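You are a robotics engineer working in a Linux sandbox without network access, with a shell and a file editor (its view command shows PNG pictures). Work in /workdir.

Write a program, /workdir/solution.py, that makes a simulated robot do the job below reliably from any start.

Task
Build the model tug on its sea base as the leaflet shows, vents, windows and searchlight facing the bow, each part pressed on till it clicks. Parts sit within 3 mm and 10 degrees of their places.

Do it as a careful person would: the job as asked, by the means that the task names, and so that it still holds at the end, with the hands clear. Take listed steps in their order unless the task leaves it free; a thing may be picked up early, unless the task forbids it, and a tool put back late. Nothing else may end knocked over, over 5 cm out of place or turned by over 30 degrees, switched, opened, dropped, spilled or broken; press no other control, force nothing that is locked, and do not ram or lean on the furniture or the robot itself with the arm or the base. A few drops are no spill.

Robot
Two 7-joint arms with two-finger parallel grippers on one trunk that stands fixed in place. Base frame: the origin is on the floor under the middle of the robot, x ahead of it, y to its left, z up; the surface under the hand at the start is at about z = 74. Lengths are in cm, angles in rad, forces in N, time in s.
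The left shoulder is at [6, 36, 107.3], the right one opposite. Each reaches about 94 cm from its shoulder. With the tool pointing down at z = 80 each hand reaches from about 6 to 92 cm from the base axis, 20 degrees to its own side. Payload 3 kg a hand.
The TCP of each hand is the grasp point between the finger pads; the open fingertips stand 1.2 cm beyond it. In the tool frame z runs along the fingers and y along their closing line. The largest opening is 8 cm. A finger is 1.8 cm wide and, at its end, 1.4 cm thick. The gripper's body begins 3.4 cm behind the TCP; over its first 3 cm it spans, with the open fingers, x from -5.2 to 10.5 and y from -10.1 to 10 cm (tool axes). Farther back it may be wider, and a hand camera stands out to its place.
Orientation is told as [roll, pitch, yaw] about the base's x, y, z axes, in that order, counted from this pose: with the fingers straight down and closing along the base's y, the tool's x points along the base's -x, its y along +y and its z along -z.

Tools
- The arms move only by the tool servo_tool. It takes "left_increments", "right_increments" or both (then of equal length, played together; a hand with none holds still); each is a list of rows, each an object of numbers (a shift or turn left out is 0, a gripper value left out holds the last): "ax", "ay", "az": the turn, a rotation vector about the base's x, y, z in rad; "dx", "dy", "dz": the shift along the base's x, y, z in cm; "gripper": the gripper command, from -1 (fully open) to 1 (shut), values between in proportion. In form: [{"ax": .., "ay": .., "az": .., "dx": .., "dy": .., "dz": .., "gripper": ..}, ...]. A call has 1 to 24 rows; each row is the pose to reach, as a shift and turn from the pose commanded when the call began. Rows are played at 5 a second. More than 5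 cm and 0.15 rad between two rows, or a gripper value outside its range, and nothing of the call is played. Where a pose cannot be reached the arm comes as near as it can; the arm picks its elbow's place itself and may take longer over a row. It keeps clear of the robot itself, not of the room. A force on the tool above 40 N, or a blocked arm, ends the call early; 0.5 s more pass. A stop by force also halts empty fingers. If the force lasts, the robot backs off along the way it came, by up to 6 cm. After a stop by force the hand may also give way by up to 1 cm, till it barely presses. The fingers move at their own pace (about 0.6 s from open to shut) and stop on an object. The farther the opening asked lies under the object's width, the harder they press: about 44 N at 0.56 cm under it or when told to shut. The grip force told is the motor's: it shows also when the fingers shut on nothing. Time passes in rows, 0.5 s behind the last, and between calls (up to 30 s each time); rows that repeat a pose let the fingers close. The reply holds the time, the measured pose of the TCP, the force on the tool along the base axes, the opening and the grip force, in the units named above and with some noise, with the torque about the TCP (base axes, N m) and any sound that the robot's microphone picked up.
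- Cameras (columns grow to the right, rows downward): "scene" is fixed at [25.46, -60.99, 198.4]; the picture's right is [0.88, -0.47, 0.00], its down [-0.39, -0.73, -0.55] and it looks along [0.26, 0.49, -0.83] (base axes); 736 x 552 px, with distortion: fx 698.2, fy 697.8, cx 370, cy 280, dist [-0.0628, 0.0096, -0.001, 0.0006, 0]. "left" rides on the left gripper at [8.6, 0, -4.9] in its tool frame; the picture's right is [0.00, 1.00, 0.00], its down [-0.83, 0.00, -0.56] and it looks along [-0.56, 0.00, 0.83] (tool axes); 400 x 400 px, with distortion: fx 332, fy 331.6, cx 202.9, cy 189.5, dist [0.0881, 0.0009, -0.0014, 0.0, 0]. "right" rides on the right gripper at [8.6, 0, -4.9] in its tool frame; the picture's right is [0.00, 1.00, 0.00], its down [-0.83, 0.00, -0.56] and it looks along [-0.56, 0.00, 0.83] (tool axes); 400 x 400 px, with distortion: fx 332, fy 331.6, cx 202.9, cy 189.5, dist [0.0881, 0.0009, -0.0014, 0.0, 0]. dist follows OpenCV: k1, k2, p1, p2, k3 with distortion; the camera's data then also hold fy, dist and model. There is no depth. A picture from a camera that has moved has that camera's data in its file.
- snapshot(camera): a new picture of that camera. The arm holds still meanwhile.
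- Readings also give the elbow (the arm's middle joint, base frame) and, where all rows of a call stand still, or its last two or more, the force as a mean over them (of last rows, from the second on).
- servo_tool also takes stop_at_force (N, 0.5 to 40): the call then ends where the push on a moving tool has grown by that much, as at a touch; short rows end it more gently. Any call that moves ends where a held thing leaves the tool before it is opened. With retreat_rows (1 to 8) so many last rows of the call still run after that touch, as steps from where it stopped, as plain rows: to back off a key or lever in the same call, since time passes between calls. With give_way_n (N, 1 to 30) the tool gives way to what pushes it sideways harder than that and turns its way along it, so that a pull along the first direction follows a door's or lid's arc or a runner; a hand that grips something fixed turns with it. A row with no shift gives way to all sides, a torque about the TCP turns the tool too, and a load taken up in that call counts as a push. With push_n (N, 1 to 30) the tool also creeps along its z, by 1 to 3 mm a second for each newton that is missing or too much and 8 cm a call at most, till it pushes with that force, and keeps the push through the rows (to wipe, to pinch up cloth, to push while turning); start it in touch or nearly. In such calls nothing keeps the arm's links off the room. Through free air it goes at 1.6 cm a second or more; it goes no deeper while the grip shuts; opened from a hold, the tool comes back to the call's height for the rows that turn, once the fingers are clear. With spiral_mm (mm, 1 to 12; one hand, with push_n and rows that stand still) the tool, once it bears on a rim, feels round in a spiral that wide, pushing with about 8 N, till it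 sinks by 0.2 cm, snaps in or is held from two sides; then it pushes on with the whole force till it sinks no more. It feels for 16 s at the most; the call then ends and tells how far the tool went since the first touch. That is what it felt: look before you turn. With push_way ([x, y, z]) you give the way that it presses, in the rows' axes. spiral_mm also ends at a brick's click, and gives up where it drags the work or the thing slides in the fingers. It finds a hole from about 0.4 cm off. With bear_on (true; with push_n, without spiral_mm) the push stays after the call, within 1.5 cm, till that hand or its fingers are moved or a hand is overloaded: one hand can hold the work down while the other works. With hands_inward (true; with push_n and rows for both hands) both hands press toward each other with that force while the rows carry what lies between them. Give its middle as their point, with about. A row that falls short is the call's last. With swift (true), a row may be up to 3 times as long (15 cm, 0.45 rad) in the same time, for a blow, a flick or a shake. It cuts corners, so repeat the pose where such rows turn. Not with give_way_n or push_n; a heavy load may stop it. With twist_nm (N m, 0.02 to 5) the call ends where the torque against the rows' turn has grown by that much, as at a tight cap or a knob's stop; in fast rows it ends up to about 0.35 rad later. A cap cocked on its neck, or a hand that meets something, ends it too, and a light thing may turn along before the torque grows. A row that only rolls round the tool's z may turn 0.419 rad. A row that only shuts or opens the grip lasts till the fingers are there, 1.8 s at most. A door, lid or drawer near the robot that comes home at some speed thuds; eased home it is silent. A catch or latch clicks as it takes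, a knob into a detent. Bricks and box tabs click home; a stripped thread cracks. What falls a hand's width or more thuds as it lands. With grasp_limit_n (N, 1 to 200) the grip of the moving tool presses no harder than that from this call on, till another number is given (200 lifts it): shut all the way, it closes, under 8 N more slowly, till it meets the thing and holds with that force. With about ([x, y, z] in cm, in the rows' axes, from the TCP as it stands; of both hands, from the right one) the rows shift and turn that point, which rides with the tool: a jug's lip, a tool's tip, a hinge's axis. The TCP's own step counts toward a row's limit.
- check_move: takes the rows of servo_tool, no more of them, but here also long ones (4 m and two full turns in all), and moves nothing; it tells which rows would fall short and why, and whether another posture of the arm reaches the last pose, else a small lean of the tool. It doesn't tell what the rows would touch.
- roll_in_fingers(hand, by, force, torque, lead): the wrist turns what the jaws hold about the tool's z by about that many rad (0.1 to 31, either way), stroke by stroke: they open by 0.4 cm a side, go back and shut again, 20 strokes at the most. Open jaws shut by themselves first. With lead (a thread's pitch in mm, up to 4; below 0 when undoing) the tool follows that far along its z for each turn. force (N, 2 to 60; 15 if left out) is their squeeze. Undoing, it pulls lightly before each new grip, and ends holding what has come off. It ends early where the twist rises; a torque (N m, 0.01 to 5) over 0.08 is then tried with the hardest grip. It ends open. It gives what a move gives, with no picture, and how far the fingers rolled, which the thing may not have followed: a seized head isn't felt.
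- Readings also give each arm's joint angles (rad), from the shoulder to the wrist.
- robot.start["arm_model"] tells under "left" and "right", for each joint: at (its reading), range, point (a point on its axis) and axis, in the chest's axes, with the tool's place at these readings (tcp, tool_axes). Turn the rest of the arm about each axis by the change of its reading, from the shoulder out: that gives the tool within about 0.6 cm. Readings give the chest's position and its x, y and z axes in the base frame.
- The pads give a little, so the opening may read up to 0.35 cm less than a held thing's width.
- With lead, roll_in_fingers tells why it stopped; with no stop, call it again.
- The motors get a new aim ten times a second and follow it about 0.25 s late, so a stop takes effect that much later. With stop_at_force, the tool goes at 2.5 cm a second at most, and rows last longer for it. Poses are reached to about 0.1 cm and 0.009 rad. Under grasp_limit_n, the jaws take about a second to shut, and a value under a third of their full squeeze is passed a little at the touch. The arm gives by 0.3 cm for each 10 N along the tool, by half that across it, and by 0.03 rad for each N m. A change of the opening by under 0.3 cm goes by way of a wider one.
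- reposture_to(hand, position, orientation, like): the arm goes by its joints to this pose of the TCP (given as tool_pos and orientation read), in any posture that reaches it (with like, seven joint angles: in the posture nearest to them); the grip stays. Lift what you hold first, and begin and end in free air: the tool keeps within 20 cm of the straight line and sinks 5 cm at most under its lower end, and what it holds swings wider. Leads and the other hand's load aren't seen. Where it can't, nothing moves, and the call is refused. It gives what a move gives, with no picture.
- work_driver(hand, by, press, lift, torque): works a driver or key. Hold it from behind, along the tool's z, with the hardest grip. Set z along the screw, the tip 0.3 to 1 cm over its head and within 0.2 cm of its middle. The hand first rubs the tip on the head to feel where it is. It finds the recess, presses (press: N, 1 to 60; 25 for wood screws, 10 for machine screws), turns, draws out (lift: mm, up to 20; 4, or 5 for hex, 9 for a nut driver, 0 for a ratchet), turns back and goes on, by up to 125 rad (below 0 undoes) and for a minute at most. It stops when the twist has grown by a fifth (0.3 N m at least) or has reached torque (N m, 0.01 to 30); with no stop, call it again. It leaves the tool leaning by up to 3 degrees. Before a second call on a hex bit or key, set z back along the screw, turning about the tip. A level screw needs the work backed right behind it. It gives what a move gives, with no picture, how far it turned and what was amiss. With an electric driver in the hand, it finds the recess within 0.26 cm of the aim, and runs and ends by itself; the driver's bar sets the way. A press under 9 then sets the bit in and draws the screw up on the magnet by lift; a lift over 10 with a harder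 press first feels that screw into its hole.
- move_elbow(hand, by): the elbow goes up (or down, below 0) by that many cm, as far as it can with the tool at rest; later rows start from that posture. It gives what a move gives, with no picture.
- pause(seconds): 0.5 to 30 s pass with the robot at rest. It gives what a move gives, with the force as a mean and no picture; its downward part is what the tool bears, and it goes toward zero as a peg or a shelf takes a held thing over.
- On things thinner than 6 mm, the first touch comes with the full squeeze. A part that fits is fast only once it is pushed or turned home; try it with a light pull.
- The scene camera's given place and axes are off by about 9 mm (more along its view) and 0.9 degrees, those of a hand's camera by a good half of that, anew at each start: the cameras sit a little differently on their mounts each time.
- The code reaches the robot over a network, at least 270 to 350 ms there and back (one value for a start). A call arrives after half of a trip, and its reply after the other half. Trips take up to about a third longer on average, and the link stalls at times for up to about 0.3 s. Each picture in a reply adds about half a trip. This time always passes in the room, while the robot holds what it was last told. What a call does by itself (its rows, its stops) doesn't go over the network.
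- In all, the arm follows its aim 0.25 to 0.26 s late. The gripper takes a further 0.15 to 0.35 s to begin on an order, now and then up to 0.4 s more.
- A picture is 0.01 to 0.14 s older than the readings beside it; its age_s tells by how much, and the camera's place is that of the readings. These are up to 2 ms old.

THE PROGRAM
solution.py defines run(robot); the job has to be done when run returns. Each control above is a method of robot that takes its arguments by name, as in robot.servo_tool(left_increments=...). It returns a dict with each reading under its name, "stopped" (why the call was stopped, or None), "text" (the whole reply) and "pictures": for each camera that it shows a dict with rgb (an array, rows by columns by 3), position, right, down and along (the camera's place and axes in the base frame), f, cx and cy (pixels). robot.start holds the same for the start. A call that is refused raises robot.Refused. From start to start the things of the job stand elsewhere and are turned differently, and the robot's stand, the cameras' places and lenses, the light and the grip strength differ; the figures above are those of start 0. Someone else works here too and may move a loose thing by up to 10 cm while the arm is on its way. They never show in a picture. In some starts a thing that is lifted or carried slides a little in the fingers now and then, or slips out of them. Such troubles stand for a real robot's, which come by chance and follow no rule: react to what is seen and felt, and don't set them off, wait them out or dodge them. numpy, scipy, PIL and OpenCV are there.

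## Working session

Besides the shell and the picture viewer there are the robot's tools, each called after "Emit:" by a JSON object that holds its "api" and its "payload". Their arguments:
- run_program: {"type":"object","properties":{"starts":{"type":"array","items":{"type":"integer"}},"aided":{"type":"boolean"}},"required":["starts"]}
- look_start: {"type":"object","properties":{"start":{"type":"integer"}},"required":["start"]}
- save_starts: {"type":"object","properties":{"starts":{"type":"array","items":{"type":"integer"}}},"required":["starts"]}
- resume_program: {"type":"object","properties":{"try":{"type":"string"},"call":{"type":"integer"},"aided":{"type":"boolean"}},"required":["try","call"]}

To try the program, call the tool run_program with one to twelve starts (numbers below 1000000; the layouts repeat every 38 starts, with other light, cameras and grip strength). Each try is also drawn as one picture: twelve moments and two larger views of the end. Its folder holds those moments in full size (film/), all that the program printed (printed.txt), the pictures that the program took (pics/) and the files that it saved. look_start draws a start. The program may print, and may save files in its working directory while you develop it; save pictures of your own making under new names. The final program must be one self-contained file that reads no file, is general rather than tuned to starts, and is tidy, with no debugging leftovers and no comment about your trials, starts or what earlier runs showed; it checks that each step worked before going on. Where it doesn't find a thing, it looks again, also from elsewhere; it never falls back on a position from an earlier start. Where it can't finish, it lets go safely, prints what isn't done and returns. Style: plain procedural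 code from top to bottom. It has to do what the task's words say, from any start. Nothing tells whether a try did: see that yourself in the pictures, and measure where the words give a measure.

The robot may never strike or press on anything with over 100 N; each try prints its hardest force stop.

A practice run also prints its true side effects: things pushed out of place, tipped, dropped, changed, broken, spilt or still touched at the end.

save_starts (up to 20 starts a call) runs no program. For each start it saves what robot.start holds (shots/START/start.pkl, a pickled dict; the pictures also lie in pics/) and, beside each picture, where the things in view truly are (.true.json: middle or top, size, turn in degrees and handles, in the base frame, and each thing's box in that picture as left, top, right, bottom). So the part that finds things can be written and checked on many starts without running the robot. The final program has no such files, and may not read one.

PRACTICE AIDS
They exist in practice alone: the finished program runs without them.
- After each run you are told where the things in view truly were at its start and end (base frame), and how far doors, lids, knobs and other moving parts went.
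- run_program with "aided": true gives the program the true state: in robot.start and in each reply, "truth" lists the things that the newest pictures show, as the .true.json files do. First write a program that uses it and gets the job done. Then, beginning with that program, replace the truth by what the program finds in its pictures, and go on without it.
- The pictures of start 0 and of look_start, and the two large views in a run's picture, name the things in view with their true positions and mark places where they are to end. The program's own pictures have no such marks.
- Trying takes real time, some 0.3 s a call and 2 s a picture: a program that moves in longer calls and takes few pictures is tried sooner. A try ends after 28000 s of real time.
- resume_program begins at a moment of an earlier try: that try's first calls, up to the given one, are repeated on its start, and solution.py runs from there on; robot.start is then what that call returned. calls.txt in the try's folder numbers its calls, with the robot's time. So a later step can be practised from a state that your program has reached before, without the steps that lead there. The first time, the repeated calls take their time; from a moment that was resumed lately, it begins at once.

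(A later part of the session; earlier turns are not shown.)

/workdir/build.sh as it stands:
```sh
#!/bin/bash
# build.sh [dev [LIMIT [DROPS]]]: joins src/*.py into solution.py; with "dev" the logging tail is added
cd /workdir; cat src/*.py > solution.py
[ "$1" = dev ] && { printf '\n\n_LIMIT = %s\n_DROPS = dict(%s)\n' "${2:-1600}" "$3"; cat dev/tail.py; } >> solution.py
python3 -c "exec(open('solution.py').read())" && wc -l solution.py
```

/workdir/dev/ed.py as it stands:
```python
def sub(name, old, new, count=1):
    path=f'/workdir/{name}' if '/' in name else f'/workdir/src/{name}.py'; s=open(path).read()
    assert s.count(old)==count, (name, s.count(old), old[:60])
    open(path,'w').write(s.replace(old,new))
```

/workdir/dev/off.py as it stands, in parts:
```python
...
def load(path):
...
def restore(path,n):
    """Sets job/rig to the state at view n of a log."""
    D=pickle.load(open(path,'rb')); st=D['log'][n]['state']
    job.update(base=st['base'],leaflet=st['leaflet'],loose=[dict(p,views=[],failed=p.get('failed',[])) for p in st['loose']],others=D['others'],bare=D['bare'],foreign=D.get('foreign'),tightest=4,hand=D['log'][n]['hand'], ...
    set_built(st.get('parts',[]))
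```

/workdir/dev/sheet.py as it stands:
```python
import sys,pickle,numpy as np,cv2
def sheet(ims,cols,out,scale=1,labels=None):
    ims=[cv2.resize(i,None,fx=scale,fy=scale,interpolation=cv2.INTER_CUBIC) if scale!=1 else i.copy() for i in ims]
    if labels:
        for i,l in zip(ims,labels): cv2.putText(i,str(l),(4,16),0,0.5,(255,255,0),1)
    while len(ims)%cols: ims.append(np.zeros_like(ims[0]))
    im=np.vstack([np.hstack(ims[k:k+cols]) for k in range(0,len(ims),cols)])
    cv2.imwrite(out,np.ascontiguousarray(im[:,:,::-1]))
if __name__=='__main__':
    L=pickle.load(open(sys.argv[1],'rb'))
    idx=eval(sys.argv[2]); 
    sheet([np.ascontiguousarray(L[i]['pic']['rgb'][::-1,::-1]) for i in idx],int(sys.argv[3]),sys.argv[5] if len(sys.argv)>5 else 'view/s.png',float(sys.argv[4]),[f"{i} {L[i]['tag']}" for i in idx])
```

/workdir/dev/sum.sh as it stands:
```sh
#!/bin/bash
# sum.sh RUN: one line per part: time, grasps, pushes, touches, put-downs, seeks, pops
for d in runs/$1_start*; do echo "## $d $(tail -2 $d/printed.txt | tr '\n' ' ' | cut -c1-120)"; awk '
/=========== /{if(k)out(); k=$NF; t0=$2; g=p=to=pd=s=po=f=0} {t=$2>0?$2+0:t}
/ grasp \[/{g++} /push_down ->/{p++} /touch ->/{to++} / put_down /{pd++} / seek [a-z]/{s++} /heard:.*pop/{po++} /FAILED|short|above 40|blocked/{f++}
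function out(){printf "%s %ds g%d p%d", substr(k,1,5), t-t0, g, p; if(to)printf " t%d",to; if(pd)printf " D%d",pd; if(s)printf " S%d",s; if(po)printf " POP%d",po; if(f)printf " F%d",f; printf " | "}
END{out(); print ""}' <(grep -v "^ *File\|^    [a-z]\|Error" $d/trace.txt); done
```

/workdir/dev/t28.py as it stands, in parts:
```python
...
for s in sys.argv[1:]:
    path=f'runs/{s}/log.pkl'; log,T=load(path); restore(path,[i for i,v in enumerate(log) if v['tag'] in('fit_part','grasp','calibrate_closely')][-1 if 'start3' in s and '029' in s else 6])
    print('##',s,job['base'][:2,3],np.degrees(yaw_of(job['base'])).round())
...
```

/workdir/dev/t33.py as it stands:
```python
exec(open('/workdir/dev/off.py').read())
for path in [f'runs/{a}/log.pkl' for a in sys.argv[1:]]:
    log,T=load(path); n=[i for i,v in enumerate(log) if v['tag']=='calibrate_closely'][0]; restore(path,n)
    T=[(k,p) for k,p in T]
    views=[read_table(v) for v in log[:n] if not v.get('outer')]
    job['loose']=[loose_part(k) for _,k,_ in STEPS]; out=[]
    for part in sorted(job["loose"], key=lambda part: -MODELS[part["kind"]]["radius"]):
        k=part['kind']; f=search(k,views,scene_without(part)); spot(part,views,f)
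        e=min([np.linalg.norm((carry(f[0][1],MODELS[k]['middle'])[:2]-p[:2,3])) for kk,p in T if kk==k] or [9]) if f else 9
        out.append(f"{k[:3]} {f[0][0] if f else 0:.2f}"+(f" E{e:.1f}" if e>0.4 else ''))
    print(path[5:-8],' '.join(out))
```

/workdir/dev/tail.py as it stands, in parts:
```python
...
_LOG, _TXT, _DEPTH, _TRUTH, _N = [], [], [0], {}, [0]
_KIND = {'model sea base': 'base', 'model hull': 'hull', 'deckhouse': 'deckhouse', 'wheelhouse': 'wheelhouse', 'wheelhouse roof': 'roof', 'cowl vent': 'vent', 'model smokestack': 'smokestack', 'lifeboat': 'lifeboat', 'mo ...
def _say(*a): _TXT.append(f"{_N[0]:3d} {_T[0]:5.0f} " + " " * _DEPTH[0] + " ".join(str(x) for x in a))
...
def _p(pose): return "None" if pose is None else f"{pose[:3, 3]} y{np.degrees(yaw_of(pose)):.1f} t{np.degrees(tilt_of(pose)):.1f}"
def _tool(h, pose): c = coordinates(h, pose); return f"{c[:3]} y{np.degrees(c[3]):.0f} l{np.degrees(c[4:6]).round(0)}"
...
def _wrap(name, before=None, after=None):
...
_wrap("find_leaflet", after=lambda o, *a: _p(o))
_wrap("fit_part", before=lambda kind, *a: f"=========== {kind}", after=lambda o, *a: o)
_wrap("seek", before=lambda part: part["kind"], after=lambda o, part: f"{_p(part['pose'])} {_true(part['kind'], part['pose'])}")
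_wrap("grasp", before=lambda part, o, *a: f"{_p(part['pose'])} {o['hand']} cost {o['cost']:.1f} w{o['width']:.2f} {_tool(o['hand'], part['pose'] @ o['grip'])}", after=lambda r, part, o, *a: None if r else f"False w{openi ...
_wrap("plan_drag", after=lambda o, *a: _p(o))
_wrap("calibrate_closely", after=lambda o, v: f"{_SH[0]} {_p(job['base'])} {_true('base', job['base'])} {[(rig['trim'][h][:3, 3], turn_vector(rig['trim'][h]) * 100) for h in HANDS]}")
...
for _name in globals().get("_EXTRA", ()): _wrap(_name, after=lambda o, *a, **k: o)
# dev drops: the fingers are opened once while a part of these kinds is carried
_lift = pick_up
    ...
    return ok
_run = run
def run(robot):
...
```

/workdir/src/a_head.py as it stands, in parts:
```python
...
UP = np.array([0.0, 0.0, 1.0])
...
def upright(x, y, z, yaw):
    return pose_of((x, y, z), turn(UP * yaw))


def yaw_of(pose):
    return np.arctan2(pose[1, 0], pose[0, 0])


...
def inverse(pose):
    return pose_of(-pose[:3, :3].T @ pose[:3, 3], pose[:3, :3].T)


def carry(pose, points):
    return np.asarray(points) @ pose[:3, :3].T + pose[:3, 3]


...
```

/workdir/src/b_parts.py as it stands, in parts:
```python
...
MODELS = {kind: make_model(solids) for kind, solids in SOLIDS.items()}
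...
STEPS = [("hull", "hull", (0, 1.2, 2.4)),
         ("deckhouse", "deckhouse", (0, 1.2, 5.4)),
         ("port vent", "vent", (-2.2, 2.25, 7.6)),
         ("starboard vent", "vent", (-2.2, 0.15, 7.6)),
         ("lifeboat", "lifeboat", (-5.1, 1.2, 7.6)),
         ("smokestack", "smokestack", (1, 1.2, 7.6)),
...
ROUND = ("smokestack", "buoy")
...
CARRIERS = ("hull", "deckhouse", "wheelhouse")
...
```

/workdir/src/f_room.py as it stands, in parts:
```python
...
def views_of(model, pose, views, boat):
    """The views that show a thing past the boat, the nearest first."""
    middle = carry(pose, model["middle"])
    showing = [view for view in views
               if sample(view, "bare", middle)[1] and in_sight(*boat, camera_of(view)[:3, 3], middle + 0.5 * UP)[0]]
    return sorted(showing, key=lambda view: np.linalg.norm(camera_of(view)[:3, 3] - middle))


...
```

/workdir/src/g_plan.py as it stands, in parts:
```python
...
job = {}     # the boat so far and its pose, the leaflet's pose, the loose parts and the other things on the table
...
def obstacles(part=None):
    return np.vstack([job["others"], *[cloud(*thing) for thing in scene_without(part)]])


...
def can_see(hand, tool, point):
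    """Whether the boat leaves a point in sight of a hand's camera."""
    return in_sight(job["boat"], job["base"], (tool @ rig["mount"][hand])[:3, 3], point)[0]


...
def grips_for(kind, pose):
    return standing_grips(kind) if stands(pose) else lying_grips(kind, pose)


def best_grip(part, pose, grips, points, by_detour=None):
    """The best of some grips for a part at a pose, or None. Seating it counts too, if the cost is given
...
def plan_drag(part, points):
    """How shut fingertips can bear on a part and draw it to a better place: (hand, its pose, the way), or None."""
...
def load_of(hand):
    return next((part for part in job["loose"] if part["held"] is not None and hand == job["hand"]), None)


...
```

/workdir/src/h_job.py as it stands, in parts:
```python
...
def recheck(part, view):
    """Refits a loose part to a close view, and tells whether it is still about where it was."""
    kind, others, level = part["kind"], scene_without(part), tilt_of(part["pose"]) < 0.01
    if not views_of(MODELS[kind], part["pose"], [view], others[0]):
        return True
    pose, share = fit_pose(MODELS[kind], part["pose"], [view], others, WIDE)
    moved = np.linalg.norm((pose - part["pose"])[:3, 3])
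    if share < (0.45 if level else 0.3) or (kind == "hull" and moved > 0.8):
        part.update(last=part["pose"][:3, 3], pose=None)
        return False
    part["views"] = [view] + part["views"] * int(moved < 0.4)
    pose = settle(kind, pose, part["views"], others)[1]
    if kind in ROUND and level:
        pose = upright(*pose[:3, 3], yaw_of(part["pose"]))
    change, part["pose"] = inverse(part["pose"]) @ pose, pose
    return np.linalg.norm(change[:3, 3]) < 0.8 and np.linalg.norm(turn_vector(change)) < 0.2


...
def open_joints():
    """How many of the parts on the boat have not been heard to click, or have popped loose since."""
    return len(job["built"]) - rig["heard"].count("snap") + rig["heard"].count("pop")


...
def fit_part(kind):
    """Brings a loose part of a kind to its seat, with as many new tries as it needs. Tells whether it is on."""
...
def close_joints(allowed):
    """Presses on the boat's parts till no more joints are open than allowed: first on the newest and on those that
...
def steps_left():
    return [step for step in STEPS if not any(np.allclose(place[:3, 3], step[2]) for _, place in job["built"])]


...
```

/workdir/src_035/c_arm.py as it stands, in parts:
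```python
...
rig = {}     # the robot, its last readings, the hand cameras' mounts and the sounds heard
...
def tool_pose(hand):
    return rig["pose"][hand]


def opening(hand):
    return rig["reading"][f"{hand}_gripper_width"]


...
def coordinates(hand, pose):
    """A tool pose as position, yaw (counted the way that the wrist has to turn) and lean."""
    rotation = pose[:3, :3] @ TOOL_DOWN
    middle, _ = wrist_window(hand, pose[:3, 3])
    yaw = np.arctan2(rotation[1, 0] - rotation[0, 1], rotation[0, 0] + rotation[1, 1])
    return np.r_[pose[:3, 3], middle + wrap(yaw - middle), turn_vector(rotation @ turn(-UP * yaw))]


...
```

```bash
cd /workdir && python3 - <<'E'
exec(open('/workdir/dev/ed.py').read())
sub('h_job','''    if not views_of(MODELS[kind], part["pose"], [view], others[0]):
''','''    if not can_see(view["hand"], view["tool"], carry(part["pose"], MODELS[kind]["middle"]) + 0.5 * UP):
''')
E
grep -H "left the tool" runs/0[23]*/trace.txt | sed -e 's/  */ /g' | cut -c1-175; grep -c . runs/035_start3/calls.txt; sed -n 326,333p runs/035_start3/calls.txt | cut -c1-200
```

```text
runs/035_start14/trace.txt:102 267 > servo l {} [88.89, 43.77, 79.01] F [0.8, 0.6, -0.3] w 0.0 stopped in row 6 (left hand): the held thing left the tool; the commanded pose i
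runs/035_start3/trace.txt:331 874 > servo l {} [49.93, 13.88, 104.01] F [-0.6, -0.5, 0.0] w 0.0 stopped in row 14 (left hand): the held thing left the tool; the commanded pose
421
326 857.5 s servo_tool
327 861.6 s servo_tool
328 865.5 s servo_tool
329 865.8 s snapshot
330 870.1 s servo_tool
331 873.8 s servo_tool
332 875.5 s servo_tool
333 877.7 s servo_tool
```

```bash
cd /workdir && python3 - <<'E'
exec(open('/workdir/dev/ed.py').read())
p='dev/tail.py'; s=open(p).read()
i=s.index('# dev drops'); j=s.index('_run = run')
s=s[:i]+'''# dev slips: the fingers are opened once, at a random row, while a part is carried
_lift, _SLIP = pick_up, {}
def pick_up(part, plan):
    rng = _SLIP.setdefault("rng", np.random.default_rng(int(rig["start"]["left_tool_pos"][0] * 100 + rig["start"]["right_tool_pos"][0] * 1e4) + _DROPS.get("seed", 0)))
    _SLIP["rows"] = None
    if not part.get("_tried") and rng.random() < _DROPS.get(part["kind"], _DROPS.get("p", 0)):
        _SLIP["rows"] = int(rng.integers(2, 75 if part["kind"] in ROUND else 30))
    part["_tried"] = True
    return _lift(part, plan)
_servo = servo
def servo(hand, rows, **options):
    part = load_of(hand) if "loose" in job else None
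    if part and _SLIP.get("rows") is not None and not options.get("push_n") and len(rows) > 2:
        moving = len(rows) - 2
        if _SLIP["rows"] <= moving or "stop_at_force" in options:
            k = max(1, min(_SLIP["rows"], moving)); _SLIP["rows"] = None
            g = float(np.clip(1 - (part["width"] + 1.0) / 4, -1, 1))
            rows = [dict(r, gripper=g) if n >= k - 2 else r for n, r in enumerate(rows[:k + 1])]
            _servo(hand, rows + rows[-1:] * 2); out = dict(_servo(hand, [dict(gripper=1.0)] * 2), stopped="dev slip")
            _say("DEV SLIP", part["kind"], _tool(hand, tool_pose(hand)), "on base", carry(inverse(job["base"]), tool_pose(hand)[:3, 3]), "w", opening(hand)); return out
        _SLIP["rows"] -= moving
    return _servo(hand, rows, **options)
if _DROPS.get("skip"):
    def build():
        skipped = []
        for _ in range(22):
            left = [s for s in steps_left() if s not in skipped]
            if not left: break
            _, kind, job["seat"] = left[0]; still_open = max(0, open_joints())
            if not fit_part(kind):
                print("FAILED", kind)
                if kind in CARRIERS: return
                skipped.append(left[0]); job["loose"].remove(max((p for p in job["loose"] if p["kind"] == kind), key=lambda p: p["last"] is not None)); continue
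            close_joints(still_open)
        close_joints(0)
'''+s[j:]
s=s.replace('''_wrap("plan_drag", after=lambda o, *a: _p(o))''','''_wrap("plan_drag", after=lambda o, part, *a: o and f"{o[0]} {_tool(o[0], o[1])} way {o[2]}" or "None")''')
open(p,'w').write(s)
E
cat > dev/t35.py <<'E'
exec(open('/workdir/dev/off.py').read())
def T_(h,p): c=coordinates(h,p); return f"{h[0]} {c[:3].round(1)} y{np.degrees(c[3]):.0f} l{np.degrees(c[4:6]).round(0)}".replace('  ',' ')
for s,kind,n in (('029_start16','hull',None),('035_start8','deckhouse',-1)):
    path=f'runs/{s}/log.pkl'; log,T=load(path); restore(path,n or [i for i,v in enumerate(log) if v['tag'] in('fit_part','grasp','calibrate_closely')][6])
    part=[p for p in job['loose'] if p['kind']==kind][0]
    if part['pose'] is None: part['pose']=[p['pose'] for v in log for p in v['state']['loose'] if p['kind']==kind and p['pose'] is not None][-1]
    if kind=='deckhouse':
        t=[t for v in log for t in v['truth'] or [] if t['name']=='deckhouse'][-1]; part['pose']=upright(*t['centre'][:2],74,np.radians(t['yaw'])); job['seat']=STEPS[1][2]
    print(part['pose'][:3,3],np.degrees(yaw_of(part['pose'])),job['leaflet'][:3,3]); t=time.time()
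    pl=best_grip(part,part['pose'],grips_for(kind,part['pose']),obstacles(part),8); print(pl and pl['cost'])
    o=plan_drag(part,obstacles(part)); print(o and (T_(*o[:2]),o[2]),time.time()-t)
E
OPENBLAS_NUM_THREADS=1 python3 dev/t35.py; OPENBLAS_NUM_THREADS=1 python3 dev/t33.py 029_start16 035_start8 035_start3
```

```text
[78.582  7.565 74.   ] -87.41889572456685 [83.427  7.825 74.   ]
None
029_start16 hul 0.53 dec 0.81 mas 0.55 smo 0.48 roo 0.79 whe 0.68 buo 0.43 ven 0.72 ven 0.68 lif 0.51 win 0.51
035_start8 hul 0.54 dec 0.81 mas 0.56 smo 0.51 roo 0.85 whe 0.56 buo 0.42 ven 0.73 ven 0.70 lif 0.47 win 0.53
035_start3 hul 0.56 dec 0.84 mas 0.58 smo 0.48 roo 0.74 whe 0.56 buo 0.41 ven 0.72 ven 0.63 lif 0.36 win 0.60Traceback (most recent call last):
  File "/workdir/dev/t35.py", line 11, in <module>
    o=plan_drag(part,obstacles(part)); print(o and (T_(*o[:2]),o[2]),time.time()-t)
  File "/workdir/src/g_plan.py", line 213, in plan_drag
    touches += [(cost, hand, tool)] * (cost < np.inf)
               ~~~~~~~~~~~~~~~~~~~~~^~~~~~~~~~~~~~~~~
TypeError: can't multiply sequence by non-int of type 'numpy.bool'
```

```bash
cd /workdir && python3 - <<'E'
exec(open('/workdir/dev/ed.py').read())
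sub('g_plan','''            touches += [(cost, hand, tool)] * (cost < np.inf)
''','''            if cost < np.inf:
                touches.append((cost, hand, tool))
''')
E
OPENBLAS_NUM_THREADS=1 python3 dev/t35.py
```

```text
[78.582  7.565 74.   ] -87.41889572456685 [83.427  7.825 74.   ]
None
('l [78.5 9.2 78.9] y0 l[0. 0.]', array([-2.   , -3.464,  0.   ])) 4.437917947769165
[97.5 33.7 74. ] -142.0 [88.556  2.901 74.   ]
None
('l [92.8 30.2 78.2] y-180 l[ -0. -43.]', array([-6.062,  3.5  ,  0.   ])) 2.5818309783935547
```

```bash
cd /workdir && ./build.sh dev 2600 'p=0.35, skip=1'
```

```text
1872 solution.py
```

Emit:
{"api": "run_program", "payload": {"starts": [16,8,15,17,18,19,1,11,2,5], "aided": true}}

```text
start 16: the program ran to its end; ended at 2312 s after 756 calls; force stops 0; side effects: none; picture: runs/037_start16/film.png
truly, at the start (base frame, cm): model sea base middle [62.3, 7.4, 75.6], turned -84.0 degrees; model hull middle [78.5, 7.7, 76.0], turned -87.0 degrees; deckhouse middle [78.2, 39.2, 75.5], turned 119.0 degrees; wheelhouse middle [77.7, 25.1, 75.5], turned -42.0 degrees; wheelhouse roof middle [56.7, 33.8, 75.1], turned 104.0 degrees; cowl vent middle [66.2, -18.8, 75.9], turned 155.0 degrees; cowl vent middle [68.6, -27.2, 75.9], turned -130.0 degrees; model smokestack middle [44.0, -13.0, 76.9], turned 71.0 degrees; lifeboat middle [54.8, -21.2, 74.6], turned -54.0 degrees; model winch middle [48.6, 11.7, 75.0], turned 64.0 degrees; model mast middle [58.8, -14.6, 78.8], turned 20.0 degrees; model buoy middle [68.2, 33.9, 75.9], turned -142.0 degrees; red speaker capsule middle [48.8, 55.0, 74.8], turned -90.0 degrees; baffle ring middle [59.0, 56.0, 74.8], turned -90.0 degrees; small green-based valve middle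 [64.1, -34.1, 77.5], turned -110.0 degrees; black-based power valve middle [70.1, -34.1, 79.6], turned -125.0 degrees
truly, at the end (base frame, cm): model sea base middle [62.3, 7.4, 75.6], turned -84.0 degrees; model hull middle [63.5, 7.6, 78.4], turned -84.0 degrees; deckhouse middle [63.5, 7.6, 81.0], turned -84.0 degrees; wheelhouse middle [63.9, 2.6, 83.2], turned -85.0 degrees; wheelhouse roof middle [63.9, 2.6, 85.4], turned -85.0 degrees; cowl vent middle [64.3, 9.8, 83.6], turned -83.0 degrees; cowl vent middle [62.2, 9.6, 83.6], turned -91.0 degrees; model smokestack middle [63.6, 6.6, 84.6], turned 6.0 degrees; lifeboat middle [62.9, 12.6, 82.3], turned -85.0 degrees; model winch middle [62.5, 17.3, 80.5], turned 96.0 degrees; model mast middle [64.4, -1.5, 84.3], turned -83.0 degrees; model buoy middle [45.3, -7.5, 74.9], turned 174.0 degrees; red speaker capsule middle [48.8, 55.0, 74.8], turned -90.0 degrees; pointer knob middle [56.2, -41.6, 75.0], turned -115.0 degrees; pilot lens middle [56.2, -47.8, 75.1], turned 90.0 degrees; pointer knob middle [56.2, -35.0, 75.0], turned -55.0 degrees
FAILED buoy
Not done: buoy
heard 11 snap 1 pop

start 8: the program ran to its end; ended at 1431 s after 429 calls; force stops 0; side effects: none; picture: runs/037_start8/film.png
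truly, at the start (base frame, cm): model sea base middle [67.6, 5.9, 75.6], turned -90.0 degrees; model hull middle [81.9, 0.7, 76.0], turned -95.0 degrees; deckhouse middle [89.1, 31.5, 75.5], turned -143.0 degrees; wheelhouse middle [43.4, 16.7, 75.5], turned -35.0 degrees; wheelhouse roof middle [75.9, 28.8, 75.1], turned 10.0 degrees; cowl vent middle [76.6, -17.7, 75.9], turned 108.0 degrees; cowl vent middle [44.2, -2.3, 75.9], turned -92.0 degrees; model smokestack middle [71.2, -17.6, 76.9], turned 133.0 degrees; lifeboat middle [52.9, -5.3, 74.6], turned 141.0 degrees; model winch middle [85.4, -21.4, 75.0], turned 117.0 degrees; model mast middle [54.1, -20.0, 78.8], turned 62.0 degrees; model buoy middle [83.8, 21.9, 75.9], turned -135.0 degrees; pointer knob middle [61.2, -40.0, 75.0], turned -55.0 degrees; small green-based valve middle [69.1, -39.1, 77.5], turned -110.0 degrees; black-based power valve middle [75.1, -39.1, 79.6], turned -125.0 degrees; baffle ring middle [64.0, 51.0, 74.8], turned -90.0 degrees
truly, at the end (base frame, cm): model sea base middle [67.6, 5.9, 75.6], turned -90.0 degrees; model hull middle [68.8, 5.9, 78.4], turned -90.0 degrees; deckhouse middle [68.8, 5.8, 81.1], turned -90.0 degrees; wheelhouse middle [43.4, 16.7, 75.5], turned -35.0 degrees; wheelhouse roof middle [75.9, 28.8, 75.1], turned 10.0 degrees; cowl vent middle [76.6, -17.7, 75.9], turned 108.0 degrees; cowl vent middle [44.2, -2.3, 75.9], turned -92.0 degrees; model smokestack middle [71.2, -17.6, 76.9], turned 133.0 degrees; lifeboat middle [52.9, -5.3, 74.6], turned 141.0 degrees; model winch middle [85.4, -21.4, 75.0], turned 117.0 degrees; model mast middle [54.1, -20.0, 78.8], turned 62.0 degrees; model buoy middle [83.8, 21.9, 75.9], turned -135.0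 degrees; red speaker capsule middle [53.8, 50.0, 74.8], turned -90.0 degrees; pointer knob middle [61.2, -46.6, 75.0], turned -115.0 degrees; pointer knob middle [61.2, -40.0, 75.0], turned -55.0 degrees; pilot lens middle [61.2, -52.8, 75.1], turned 90.0 degrees
FAILED deckhouse
Not done: deckhouse, port vent, starboard vent, lifeboat, smokestack, wheelhouse, roof, mast, winch, buoy
heard 1 snap 0 pop

start 15: the program ran to its end; ended at 2571 s after 802 calls; force stops 0; side effects: none; picture: runs/037_start15/film.png
truly, at the start (base frame, cm): model sea base middle [62.2, 12.4, 75.6], turned -94.0 degrees; model hull middle [78.4, 10.6, 76.0], turned -90.0 degrees; deckhouse middle [45.7, 30.1, 75.5], turned -104.0 degrees; wheelhouse middle [64.8, 36.1, 75.5], turned -114.0 degrees; wheelhouse roof middle [48.1, 8.1, 75.1], turned 72.0 degrees; cowl vent middle [79.5, -18.6, 75.9], turned 178.0 degrees; cowl vent middle [73.9, -8.2, 75.9], turned 46.0 degrees; model smokestack middle [55.7, -15.8, 76.9], turned 86.0 degrees; lifeboat middle [56.0, -23.7, 74.6], turned 24.0 degrees; model winch middle [67.5, -17.7, 75.0], turned -123.0 degrees; model mast middle [86.3, -19.5, 78.8], turned -55.0 degrees; model buoy middle [76.3, 33.4, 75.9], turned -69.0 degrees; black-based power valve middle [70.1, -34.1, 79.6], turned -125.0 degrees; small green-based valve middle [64.1, -34.1, 77.5], turned -110.0 degrees; black-based power valve middle [76.5, -34.1, 79.6], turned -65.0 degrees; pointer knob middle [56.2, -35.0, 75.0], turned -55.0 degrees
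truly, at the end (base frame, cm): model sea base middle [62.0, 12.4, 75.6], turned -94.0 degrees; model hull middle [63.2, 12.4, 78.4], turned -94.0 degrees; deckhouse middle [63.2, 12.4, 81.0], turned -94.0 degrees; wheelhouse middle [62.9, 7.4, 83.2], turned -94.0 degrees; wheelhouse roof middle [62.9, 7.4, 85.4], turned -94.0 degrees; cowl vent middle [62.3, 14.6, 83.6], turned -95.0 degrees; cowl vent middle [64.4, 14.5, 83.6], turned -94.0 degrees; model smokestack middle [63.2, 11.4, 84.6], turned 176.0 degrees; lifeboat middle [63.6, 17.4, 82.3], turned -94.0 degrees; model winch middle [63.9, 22.1, 80.5], turned -95.0 degrees; model mast middle [62.6, 3.3, 84.3], turned 85.0 degrees; model buoy middle [57.1, 3.6, 78.3], turned -2.0 degrees; pointer knob middle [56.2, -41.6, 75.0], turned -115.0 degrees; pilot lens middle [56.2, -47.8, 75.1], turned 90.0 degrees; pointer knob middle [56.2, -35.0, 75.0], turned -55.0 degrees; small green-based valve middle [64.1, -46.9, 77.5], turned -85.0 degrees
heard 11 snap 0 pop

start 17: the program ran to its end; ended at 1044 s after 325 calls; force stops 0; side effects: none; picture: runs/037_start17/film.png
truly, at the start (base frame, cm): model sea base middle [52.5, 8.2, 75.6], turned 19.0 degrees; model hull middle [80.1, 12.3, 76.0], turned 107.0 degrees; deckhouse middle [76.5, 34.7, 75.5], turned -85.0 degrees; wheelhouse middle [66.2, 32.8, 75.5], turned 154.0 degrees; wheelhouse roof middle [87.1, 37.9, 75.1], turned -144.0 degrees; cowl vent middle [71.6, -14.2, 75.9], turned 109.0 degrees; cowl vent middle [48.1, -12.5, 75.9], turned -117.0 degrees; model smokestack middle [80.3, -15.7, 76.9], turned 45.0 degrees; lifeboat middle [79.2, -9.1, 74.6], turned 6.0 degrees; model winch middle [52.9, -24.3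, 75.0], turned 166.0 degrees; model mast middle [59.6, -11.2, 78.8], turned -24.0 degrees; model buoy middle [62.0, 25.5, 75.9], turned -179.0 degrees; pointer knob middle [61.2, -35.0, 75.0], turned -55.0 degrees; small green-based valve middle [69.1, -34.1, 77.5], turned -110.0 degrees; black-based power valve middle [75.1, -34.1, 79.6], turned -125.0 degrees; pointer knob middle [61.2, -41.6, 75.0], turned -115.0 degrees
truly, at the end (base frame, cm): model sea base middle [52.4, 8.2, 75.6], turned 19.0 degrees; model hull middle [52.1, 9.3, 78.4], turned 19.0 degrees; deckhouse middle [52.1, 9.3, 81.1], turned 19.0 degrees; wheelhouse middle [66.2, 32.8, 75.5], turned 154.0 degrees; wheelhouse roof middle [87.1, 37.9, 75.1], turned -144.0 degrees; cowl vent middle [71.6, -14.2, 75.9], turned 109.0 degrees; cowl vent middle [48.1, -12.5, 75.9], turned -117.0 degrees; model smokestack middle [80.3, -15.7, 76.9], turned 45.0 degrees; lifeboat middle [79.2, -9.1, 74.6], turned 6.0 degrees; model winch middle [52.9, -24.3, 75.0], turned 166.0 degrees; model mast middle [59.6, -11.2, 78.8], turned -24.0 degrees; model buoy middle [62.0, 25.5, 75.9], turned -179.0 degrees; red speaker capsule middle [53.8, 55.0, 74.8], turned -90.0 degrees; pointer knob middle [61.2, -41.6, 75.0], turned -115.0 degrees; pilot lens middle [61.2, -47.8, 75.1], turned 90.0 degrees; pointer knob middle [61.2, -35.0, 75.0], turned -55.0 degrees
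FAILED deckhouse
Not done: deckhouse, port vent, starboard vent, lifeboat, smokestack, wheelhouse, roof, mast, winch, buoy
heard 1 snap 0 pop

start 18: the program ran to its end; ended at 1702 s after 495 calls; force stops 2, the hardest at 50 N; side effects: none; picture: runs/037_start18/film.png
truly, at the start (base frame, cm): model sea base middle [51.8, 12.7, 75.6], turned 79.0 degrees; model hull middle [77.6, 13.4, 76.0], turned -84.0 degrees; deckhouse middle [77.2, 41.8, 75.5], turned 114.0 degrees; wheelhouse middle [67.0, 37.3, 75.5], turned -121.0 degrees; wheelhouse roof middle [67.8, 20.9, 75.1], turned -127.0 degrees; cowl vent middle [64.0, -15.8, 75.9], turned -107.0 degrees; cowl vent middle [74.7, -19.8, 75.9], turned -155.0 degrees; model smokestack middle [67.3, 9.0, 76.9], turned -48.0 degrees; lifeboat middle [71.9, -4.6, 74.6], turned 151.0 degrees; model winch middle [64.7, -10.7, 75.0], turned 121.0 degrees; model mast middle [49.6, -14.2, 78.8], turned -142.0 degrees; model buoy middle [72.0, 29.8, 75.9], turned 168.0 degrees; small green-based valve middle [64.1, -29.1, 77.5], turned -110.0 degrees; black-based power valve middle [70.1, -29.1, 79.6], turned -125.0 degrees; pointer knob middle [56.2, -30.0, 75.0], turned -55.0 degrees; small green-based valve middle [64.1, -35.5, 77.5], turned -60.0 degrees
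truly, at the end (base frame, cm): model sea base middle [51.8, 12.7, 75.6], turned 79.0 degrees; model hull middle [50.6, 12.9, 78.4], turned 79.0 degrees; deckhouse middle [50.9, 13.0, 81.5], turned 82.0 degrees; wheelhouse middle [67.0, 37.3, 75.5], turned -121.0 degrees; wheelhouse roof middle [67.8, 20.9, 75.1], turned -127.0 degrees; cowl vent middle [64.0, -15.8, 75.9], turned -107.0 degrees; cowl vent middle [74.7, -19.8, 75.9], turned -155.0 degrees; model smokestack middle [67.3, 9.0, 76.9], turned -48.0 degrees; lifeboat middle [71.9, -4.6, 74.6], turned 151.0 degrees; model winch middle [64.7, -10.7, 75.0], turned 121.0 degrees; model mast middle [49.6, -14.2, 78.8], turned -142.0 degrees; model buoy middle [72.0, 29.8, 75.9], turned 168.0 degrees; pilot lens middle [56.2, -42.8, 75.1], turned 90.0 degrees; red speaker capsule middle [48.8, 60.0, 74.8], turned -90.0 degrees; pointer knob middle [56.2, -36.6, 75.0], turned -115.0 degrees; pointer knob middle [56.2, -30.0, 75.0], turned -55.0 degrees
FAILED deckhouse
Not done: deckhouse, port vent, starboard vent, lifeboat, smokestack, wheelhouse, roof, mast, winch, buoy
heard 1 snap 0 pop

start 19: the program ran to its end; ended at 2195 s after 698 calls; force stops 0; side effects: none; picture: runs/037_start19/film.png
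truly, at the start (base frame, cm): model sea base middle [56.8, 7.4, 75.6], turned -171.0 degrees; model hull middle [81.4, 1.1, 76.0], turned -87.0 degrees; deckhouse middle [71.1, 37.5, 75.5], turned 63.0 degrees; wheelhouse middle [62.2, 24.5, 75.5], turned 162.0 degrees; wheelhouse roof middle [47.5, 35.0, 75.1], turned -7.0 degrees; cowl vent middle [65.7, -10.5, 75.9], turned 143.0 degrees; cowl vent middle [85.0, -26.9, 75.9], turned 114.0 degrees; model smokestack middle [81.0, -23.9, 76.9], turned -180.0 degrees; lifeboat middle [59.0, -7.4, 74.6], turned -41.0 degrees; model winch middle [71.7, -20.8, 75.0], turned -117.0 degrees; model mast middle [47.9, -19.5, 78.8], turned 38.0 degrees; model buoy middle [79.4, 22.5, 75.9], turned 62.0 degrees; pointer knob middle [61.2, -40.0, 75.0], turned -55.0 degrees; small green-based valve middle [69.1, -39.1, 77.5], turned -110.0 degrees; red speaker capsule middle [53.8, 50.0, 74.8], turned -90.0 degrees; pointer knob middle [61.2, -46.6, 75.0], turned -115.0 degrees
truly, at the end (base frame, cm): model sea base middle [56.8, 7.3, 75.6], turned -171.0 degrees; model hull middle [57.0, 6.2, 78.4], turned -171.0 degrees; deckhouse middle [57.0, 6.2, 81.0], turned -171.0 degrees; wheelhouse middle [52.0, 5.4, 83.2], turned -170.0 degrees; wheelhouse roof middle [52.0, 5.4, 85.4], turned -171.0 degrees; cowl vent middle [59.3, 5.5, 83.6], turned -170.0 degrees; cowl vent middle [59.0, 7.5, 83.6], turned -175.0 degrees; model smokestack middle [56.0, 6.0, 84.6], turned -80.0 degrees; lifeboat middle [62.0, 6.9, 82.3], turned 9.0 degrees; model winch middle [66.6, 7.7, 80.5], turned 9.0 degrees; model mast middle [48.0, 4.7, 84.3], turned 10.0 degrees; model buoy middle [47.0, 10.1, 78.3], turned 9.0 degrees; pointer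 knob middle [61.2, -46.6, 75.0], turned -115.0 degrees; pointer knob middle [61.2, -40.0, 75.0], turned -55.0 degrees; pilot lens middle [61.2, -52.8, 75.1], turned 90.0 degrees; small green-based valve middle [69.1, -45.5, 77.5], turned -60.0 degrees
heard 12 snap 1 pop

start 1: the program ran to its end; ended at 1785 s after 568 calls; force stops 0; side effects: none; picture: runs/037_start1/film.png
truly, at the start (base frame, cm): model sea base middle [49.2, -11.6, 75.6], turned -89.0 degrees; model hull middle [77.0, -5.6, 76.0], turned -93.0 degrees; deckhouse middle [49.4, 15.5, 75.5], turned -42.0 degrees; wheelhouse middle [70.0, -5.1, 75.5], turned -87.0 degrees; wheelhouse roof middle [63.7, 5.7, 75.1], turned 79.0 degrees; cowl vent middle [71.9, -41.6, 75.9], turned 99.0 degrees; cowl vent middle [60.7, -23.2, 75.9], turned 66.0 degrees; model smokestack middle [61.6, -39.0, 76.9], turned -169.0 degrees; lifeboat middle [79.3, -31.9, 74.6], turned -75.0 degrees; model winch middle [75.6, -24.8, 75.0], turned -165.0 degrees; model mast middle [61.9, -10.7, 78.8], turned -45.0 degrees; model buoy middle [64.0, 26.7, 75.9], turned -98.0 degrees; pointer knob middle [56.2, -50.0, 75.0], turned -55.0 degrees; small green-based valve middle [64.1, -49.1, 77.5], turned -110.0 degrees; black-based power valve middle [70.1, -49.1, 79.6], turned -125.0 degrees; pointer knob middle [56.2, -56.6, 75.0], turned -115.0 degrees
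truly, at the end (base frame, cm): model sea base middle [49.2, -11.5, 75.6], turned -89.0 degrees; model hull middle [50.4, -11.5, 78.4], turned -89.0 degrees; deckhouse middle [50.4, -11.5, 81.0], turned -89.0 degrees; wheelhouse middle [50.5, -16.5, 83.2], turned -89.0 degrees; wheelhouse roof middle [50.5, -16.5, 85.4], turned -88.0 degrees; cowl vent middle [51.4, -9.2, 83.6], turned -86.0 degrees; cowl vent middle [49.3, -9.3, 83.6], turned -85.0 degrees; model smokestack middle [50.4, -12.5, 84.6], turned 0.0 degrees; lifeboat middle [50.3, -6.4, 82.3], turned 91.0 degrees; model winch middle [50.2, -1.7, 80.5], turned -89.0 degrees; model mast middle [50.6, -20.5, 84.3], turned -89.0 degrees; model buoy middle [45.1, -20.7, 78.3], turned -179.0 degrees; pointer knob middle [56.2, -50.0, 75.0], turned -55.0 degrees; baffle ring middle [59.0, 41.0, 74.8], turned -90.0 degrees; pointer knob middle [56.2, -56.6, 75.0], turned -115.0 degrees; small green-based valve middle [64.1, -49.1, 77.5], turned -110.0 degrees
heard 11 snap 0 pop

start 11: the program ran to its end; ended at 1372 s after 499 calls; force stops 0; side effects: wj tug funnel on the floor; picture: runs/037_start11/film.png
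truly, at the start (base frame, cm): model sea base middle [62.2, 3.0, 75.6], turned -90.0 degrees; model hull middle [77.2, 3.5, 76.0], turned 92.0 degrees; deckhouse middle [72.7, 28.6, 75.5], turned -15.0 degrees; wheelhouse middle [47.2, 12.7, 75.5], turned -38.0 degrees; wheelhouse roof middle [49.6, 27.2, 75.1], turned 46.0 degrees; cowl vent middle [66.5, -33.2, 75.9], turned 147.0 degrees; cowl vent middle [48.6, 7.7, 75.9], turned 135.0 degrees; model smokestack middle [78.8, -13.3, 76.9], turned 119.0 degrees; lifeboat middle [49.5, -5.9, 74.6], turned -24.0 degrees; model winch middle [61.7, -18.3, 75.0], turned 103.0 degrees; model mast middle [57.4, -24.4, 78.8], turned 33.0 degrees; model buoy middle [56.6, 25.0, 75.9], turned -73.0 degrees; black-based power valve middle [70.1, -39.1, 79.6], turned -125.0 degrees; small green-based valve middle [64.1, -39.1, 77.5], turned -110.0 degrees; black-based power valve middle [76.5, -39.1, 79.6], turned -65.0 degrees; pointer knob middle [56.2, -40.0, 75.0], turned -55.0 degrees
truly, at the end (base frame, cm): model sea base middle [62.1, 3.0, 75.6], turned -90.0 degrees; model hull middle [63.3, 3.1, 78.4], turned -90.0 degrees; deckhouse middle [63.3, 3.1, 81.0], turned -90.0 degrees; wheelhouse middle [63.3, -1.9, 83.2], turned -90.0 degrees; wheelhouse roof middle [63.3, -1.9, 85.4], turned -89.0 degrees; cowl vent middle [62.3, 5.3, 83.6], turned -93.0 degrees; model winch middle [63.3, 12.9, 80.5], turned 90.0 degrees; model mast middle [63.4, -6.0, 84.3], turned -90.0 degrees; model buoy middle [57.9, -6.2, 78.3], turned 0.0 degrees; red speaker capsule middle [48.8, 50.0, 74.8], turned -90.0 degrees; pointer knob middle [56.2, -46.6, 75.0], turned -115.0 degrees; radio module middle [48.5, 58.5, 74.6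], turned -110.0 degrees; pointer knob middle [56.2, -40.0, 75.0], turned -55.0 degrees; pilot lens middle [56.2, -52.8, 75.1], turned 90.0 degrees; baffle ring middle [59.0, 51.0, 74.8], turned -90.0 degrees; small green-based valve middle [64.1, -45.5, 77.5], turned -60.0 degrees
FAILED smokestack
Not done: smokestack
heard 10 snap 0 pop

start 2: the program ran to its end; ended at 2309 s after 776 calls; force stops 0; side effects: none; picture: runs/037_start2/film.png
truly, at the start (base frame, cm): model sea base middle [62.2, -2.0, 75.6], turned -90.0 degrees; model hull middle [76.3, 4.1, 76.0], turned -79.0 degrees; deckhouse middle [62.9, 26.2, 75.5], turned -101.0 degrees; wheelhouse middle [51.2, 28.4, 75.5], turned 118.0 degrees; wheelhouse roof middle [47.1, -7.0, 75.1], turned -138.0 degrees; cowl vent middle [68.3, -35.3, 75.9], turned 99.0 degrees; cowl vent middle [52.2, -13.1, 75.9], turned -91.0 degrees; model smokestack middle [77.8, -22.9, 76.9], turned 17.0 degrees; lifeboat middle [73.5, -35.5, 74.6], turned 173.0 degrees; model winch middle [75.8, -13.2, 75.0], turned -25.0 degrees; model mast middle [47.2, -36.8, 78.8], turned -73.0 degrees; model buoy middle [81.5, 27.8, 75.9], turned 0.0 degrees; small green-based valve middle [64.1, -44.1, 77.5], turned -110.0 degrees; black-based power valve middle [70.1, -44.1, 79.6], turned -125.0 degrees; red speaker capsule middle [48.8, 45.0, 74.8], turned -90.0 degrees; pointer knob middle [56.2, -45.0, 75.0], turned -55.0 degrees
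truly, at the end (base frame, cm): model sea base middle [62.2, -2.0, 75.6], turned -90.0 degrees; model hull middle [63.4, -2.0, 78.4], turned -90.0 degrees; deckhouse middle [63.4, -2.0, 81.0], turned -90.0 degrees; wheelhouse middle [63.4, -7.0, 83.2], turned -90.0 degrees; wheelhouse roof middle [63.4, -7.0, 85.4], turned -90.0 degrees; cowl vent middle [62.3, 0.2, 83.6], turned -87.0 degrees; cowl vent middle [61.8, -1.7, 82.2], turned -60.0 degrees; model smokestack middle [63.4, -3.0, 84.6], turned 179.0 degrees; lifeboat middle [63.4, 3.1, 82.3], turned 90.0 degrees; model winch middle [63.4, 7.8, 80.5], turned 90.0 degrees; model mast middle [63.4, -11.1, 84.3], turned 91.0 degrees; model buoy middle [38.3, 28.6, 74.9], turned 93.0 degrees; red speaker capsule middle [48.8, 45.0, 74.8], turned -90.0 degrees; radio module middle [48.5, 53.5, 74.6], turned -110.0 degrees; pointer knob middle [56.2, -45.0, 75.0], turned -55.0 degrees; pointer knob middle [56.2, -51.6, 75.0], turned -115.0 degrees
FAILED vent
FAILED buoy
Not done: port vent, buoy
heard 10 snap 1 pop

start 5: the program ran to its end; ended at 2604 s after 678 calls; force stops 0; side effects: none; picture: runs/037_start5/film.png
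truly, at the start (base frame, cm): model sea base middle [55.3, 3.5, 75.6], turned 5.0 degrees; model hull middle [78.5, 4.1, 76.0], turned 98.0 degrees; deckhouse middle [81.2, 34.1, 75.5], turned -70.0 degrees; wheelhouse middle [55.1, 28.4, 75.5], turned 78.0 degrees; wheelhouse roof middle [67.4, 28.2, 75.1], turned 117.0 degrees; cowl vent middle [74.8, -24.9, 75.9], turned -32.0 degrees; cowl vent middle [66.3, -10.0, 75.9], turned -69.0 degrees; model smokestack middle [64.3, -16.8, 76.9], turned -9.0 degrees; lifeboat middle [66.6, 17.6, 74.6], turned 100.0 degrees; model winch middle [81.4, -21.3, 75.0], turned -145.0 degrees; model mast middle [86.3, -24.7, 78.8], turned 152.0 degrees; model buoy middle [73.9, 29.4, 75.9], turned 130.0 degrees; pointer knob middle [61.2, -35.0, 75.0], turned -55.0 degrees; small green-based valve middle [69.1, -34.1, 77.5], turned -110.0 degrees; pointer knob middle [61.2, -41.6, 75.0], turned -115.0 degrees; black-based power valve middle [75.1, -34.1, 79.6], turned -125.0 degrees
truly, at the end (base frame, cm): model sea base middle [55.3, 3.5, 75.6], turned 5.0 degrees; model hull middle [55.2, 4.7, 78.4], turned 5.0 degrees; deckhouse middle [55.2, 4.7, 81.0], turned 5.0 degrees; wheelhouse middle [55.1, 28.4, 75.5], turned 78.0 degrees; wheelhouse roof middle [67.4, 28.2, 75.1], turned 117.0 degrees; cowl vent middle [52.9, 5.6, 83.6], turned 6.0 degrees; cowl vent middle [67.2, -14.9, 74.7], turned -156.0 degrees; model smokestack middle [64.3, -16.8, 76.9], turned -9.0 degrees; model winch middle [81.4, -21.3, 75.0], turned -145.0 degrees; model mast middle [86.3, -24.7, 78.8], turned 152.0 degrees; model buoy middle [73.9, 29.4, 75.9], turned 130.0 degrees; small green-based valve middle [69.1, -34.1, 77.5], turned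 -110.0 degrees; black-based power valve middle [75.1, -34.1, 79.6], turned -125.0 degrees; pointer knob middle [61.2, -35.0, 75.0], turned -55.0 degrees; black-based power valve middle [81.5, -34.1, 79.6], turned -65.0 degrees; small green-based valve middle [69.1, -40.5, 77.5], turned -60.0 degrees
CRASH
heard 3 snap 0 pop
```

```bash
cd /workdir; dev/sum.sh 037; grep -H "DEV SLIP\|left the tool" runs/037*/trace.txt | sed -e 's/  */ /g; s/runs.037_start//; s/.trace.txt//' | cut -c1-130
```

```text
## runs/037_start1 heard 11 snap 0 pop 
hull 56s g1 p1 | deckh 55s g1 p1 | vent 554s g4 p4 D2 S4 F2 | vent 51s g1 p1 | lifeb 44s g1 p1 | smoke 87s g1 p1 | wheel 41s g1 p1 | roof 203s g3 p2 t1 D1 S1 | mast 64s g1 p3 | winch 164s g2 p1 S1 F2 | buoy 273s g3 p1 D1 S2 F1 | 
## runs/037_start11 Not done: smokestack heard 10 snap 0 pop 
hull 141s g2 p2 D1 | deckh 54s g1 p1 | vent 44s g1 p1 | vent 109s g3 p2 D1 | lifeb 261s g3 p1 D1 S2 F2 | smoke 280s g1 p0 S1 F1 | wheel 51s g1 p1 | roof 59s g1 p1 t1 | mast 48s g1 p1 | winch 48s g1 p1 | buoy 75s g1 p1 | 
## runs/037_start15 heard 11 snap 0 pop 
hull 172s g1 p2 S1 | deckh 57s g1 p1 F1 | vent 50s g1 p1 | vent 663s g5 p7 D3 S6 F1 | lifeb 119s g2 p1 S1 F1 | smoke 300s g3 p1 D1 S2 F1 | wheel 338s g3 p2 D1 S2 F2 | roof 112s g2 p2 t1 D1 F1 | mast 411s g4 p5 D2 S5 | winch 79s g1 p4 t1 | buoy 73s g1 p1 | 
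## runs/037_start16 Not done: buoy heard 11 snap 1 pop 
hull 170s g1 p2 S1 | deckh 173s g2 p1 D1 S1 F2 | vent 804s g6 p5 D4 S5 F1 | vent 40s g1 p1 | lifeb 60s g1 p3 | smoke 109s g1 p3 | wheel 53s g1 p1 | roof 137s g2 p3 t2 D1 POP1 F3 | mast 160s g2 p1 S1 F2 | winch 48s g1 p1 | buoy 356s g1 p0 D1 S1 F2 | 
## runs/037_start17 Not done: deckhouse, port vent, starboard vent, lifeboat, smokestack, wheelhouse, roof, mast, winch, buoy heard 1 snap 0
hull 59s g1 p1 | deckh 778s g1 p0 S1 F2 | 
## runs/037_start18 Not done: deckhouse, port vent, starboard vent, lifeboat, smokestack, wheelhouse, roof, mast, winch, buoy heard 1 snap 0
hull 699s g7 p5 D3 S4 F3 | deckh 791s g1 p0 S1 F2 | 
## runs/037_start19 heard 12 snap 1 pop 
hull 174s g2 p1 S1 | deckh 176s g2 p1 S1 F1 | vent 46s g1 p1 | vent 105s g3 p2 D1 | lifeb 121s g2 p1 S1 F1 | smoke 906s g7 p6 D3 S8 F4 | wheel 105s g1 p4 t3 POP1 | roof 66s g1 p1 t1 | mast 69s g1 p3 | winch 154s g2 p3 S1 F2 | buoy 80s g1 p1 | 
## runs/037_start2 Not done: port vent, buoy heard 10 snap 1 pop 
hull 61s g1 p1 | deckh 272s g3 p1 S2 F1 | vent 800s g1 p0 S1 F1 | vent 65s g1 p1 | lifeb 75s g2 p2 D1 | smoke 213s g2 p1 S1 F2 | wheel 97s g2 p2 D1 | roof 75s g1 p2 t2 POP1 | mast 49s g1 p1 | winch 96s g2 p2 D1 | buoy 307s g1 p0 S1 F2 | 
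## runs/037_start5 CRASH heard 3 snap 0 pop 
hull 59s g1 p1 | deckh 143s g2 p1 S1 F1 | vent 1095s g7 p11 D2 S7 F3 | vent 1123s g1 p10 S11 F1 | 
## runs/037_start8 Not done: deckhouse, port vent, starboard vent, lifeboat, smokestack, wheelhouse, roof, mast, winch, buoy heard 1 snap 0
hull 479s g2 p3 S3 F1 | deckh 745s g1 p0 S1 F2 | 
1:127 333 DEV SLIP vent [ 54.52 -14.23 87.71] y81 l[8. 2.] on base [ 2.72 5.17 13.71] w 0.0
1:443 1378 DEV SLIP winch [ 62.31 -12.7 90. ] y141 l[ -9. -10.] on base [ 1.51 13.04 16. ] w 0.0
1:495 1547 DEV SLIP buoy [64.27 26.48 96.12] y49 l[ 17. -15.] on base [-37.77 15.71 22.12] w 0.0
11:213 576 DEV SLIP lifeboat [63.5 8.13 84.9 ] y91 l[-0. -0.] on base [-5.05 1.32 10.9 ] w 0.0
11:305 864 DEV SLIP smokestack [ 60.03 -28.01 102.02] y0 l[27. 0.] on base [31.13 -2.3 28.02] w 0.0
15:129 392 DEV SLIP deckhouse [63.15 12.25 81.94] y-96 l[ 0. -0.] on base [0.05 1.01 7.94] w 3.56
15:171 496 DEV SLIP vent [ 79.36 -18.88 83.23] y-2 l[ -0. -11.] on base [30.1 19.45 9.23] w 0.0
15:356 1148 DEV SLIP lifeboat [ 55.93 -23.61 78.52] y25 l[ 9. -20.] on base [36.37 -3.76 4.52] w 0.0
15:407 1316 DEV SLIP smokestack [ 60.04 -20.03 101.91] y0 l[41. 0.] on base [32.53 0.21 27.91] w 0.0
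15:487 1590 DEV SLIP wheelhouse [62.94 7.46 86.09] y-94 l[32. -3.] on base [ 4.97 1.25 12.09] w 0.01
15:581 1928 DEV SLIP roof [48.22 -9.95 75.95] y-180 l[-0. 0.] on base [ 23.29 -12.34 1.95] w 3.87
16:128 396 DEV SLIP deckhouse [78.9 39.63 78.63] y-86 l[0. 0.] on base [-30.42 19.74 4.63] w 0.0
16:181 558 DEV SLIP vent [ 66.09 -18.8 87.84] y19 l[ 0. -0.] on base [26.39 1.27 13.84] w 0.0
16:556 1754 DEV SLIP mast [ 60.85 -10.28 95.71] y136 l[-0. -0.] on base [17.43 -3.21 21.71] w 0.0
16:640 2010 > servo l {} [48.47, -12.26, 101.9] F [-0.7, 0.3, -0.3] w 0.0 stopped in row 1 (left hand): the held thing left the to
17:106 282 DEV SLIP deckhouse [52.03 9.26 83.02] y20 l[-0. -0.] on base [-0.05 1.17 9.02] w 0.85
18: 87 238 DEV SLIP hull [77.52 16.35 87.67] y-82 l[ -9. -16.] on base [ 8.44 -24.5 13.67] w 0.03
18:136 403 > servo l {} [77.76, 16.55, 89.78] F [0.6, 0.6, 0.0] w 0.02 stopped in row 7 (left hand): the held thing left the tool;
18:201 668 > servo l {} [76.2, 13.79, 79.66] F [0.1, 0.5, -0.4] w 0.01 stopped in row 6 (left hand): the held thing left the tool;
18:278 913 DEV SLIP deckhouse [50.32 10.73 84.87] y-101 l[0. 0.] on base [-2.18 1.09 10.87] w 0.0
19:130 401 DEV SLIP deckhouse [71.12 37.52 78.61] y63 l[ 0. -0.] on base [-19.01 -27.48 4.61] w 0.0
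19:240 716 DEV SLIP lifeboat [59. -7.44 78.41] y140 l[0. 0.] on base [ 0.13 14.93 4.41] w 0.0
19:287 864 DEV SLIP smokestack [ 59.97 -12. 101.97] y-0 l[85. -0.] on base [-0.04 19.59 27.97] w 0.0
19:344 1064 > servo r {} [60.04, -11.96, 101.99] F [0.0, -0.3, -0.1] w 0.0 stopped in row 15 (right hand): the held thing left the
19:406 1290 > servo r {} [55.87, 5.96, 102.12] F [0.2, -0.4, -0.1] w 0.01 stopped in row 8 (right hand): the held thing left the t
19:629 1983 DEV SLIP winch [68.57 -1.73 86.94] y147 l[-0. 0.] on base [-10.07 10.84 12.94] w 0.0
2:103 274 DEV SLIP deckhouse [62.9 26.2 83.17] y-101 l[0. 0.] on base [-28.15 0.52 9.17] w 0.0
2:193 560 DEV SLIP vent [64.48 0.17 84.71] y15 l[0. 0.] on base [-2.11 2.26 10.71] w 0.0
2:488 1530 DEV SLIP smokestack [ 61.87 -14.32 101.97] y85 l[-0. -0.] on base [12.42 -0.4 27.97] w 0.01
2:672 2052 DEV SLIP buoy [ 57.7 -11.16 80.42] y19 l[ 7. -21.] on base [ 9.21 -4.48 6.42] w 0.72
5:103 273 DEV SLIP deckhouse [81.13 34.18 78.51] y-70 l[0. 0.] on base [28.34 28.23 4.51] w 0.0
5:154 424 DEV SLIP vent [53.05 5.43 85.9 ] y-40 l[ 0. -0.] on base [-2.15 2.07 11.9 ] w 0.0
5:439 1508 DEV SLIP vent [66.2 -9.9 79.04] y34 l[ 7. -9.] on base [ 9.57 -14.42 5.04] w 0.0
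8: 82 225 > servo l {} [82.09, 0.67, 85.08] F [-0.1, 0.3, 0.1] w 0.01 stopped in row 6 (left hand): the held thing left the tool; 
8:203 710 DEV SLIP deckhouse [68.57 1.9 83.66] y-93 l[32. -9.] on base [3.95 0.92 9.66] w 0.01
```

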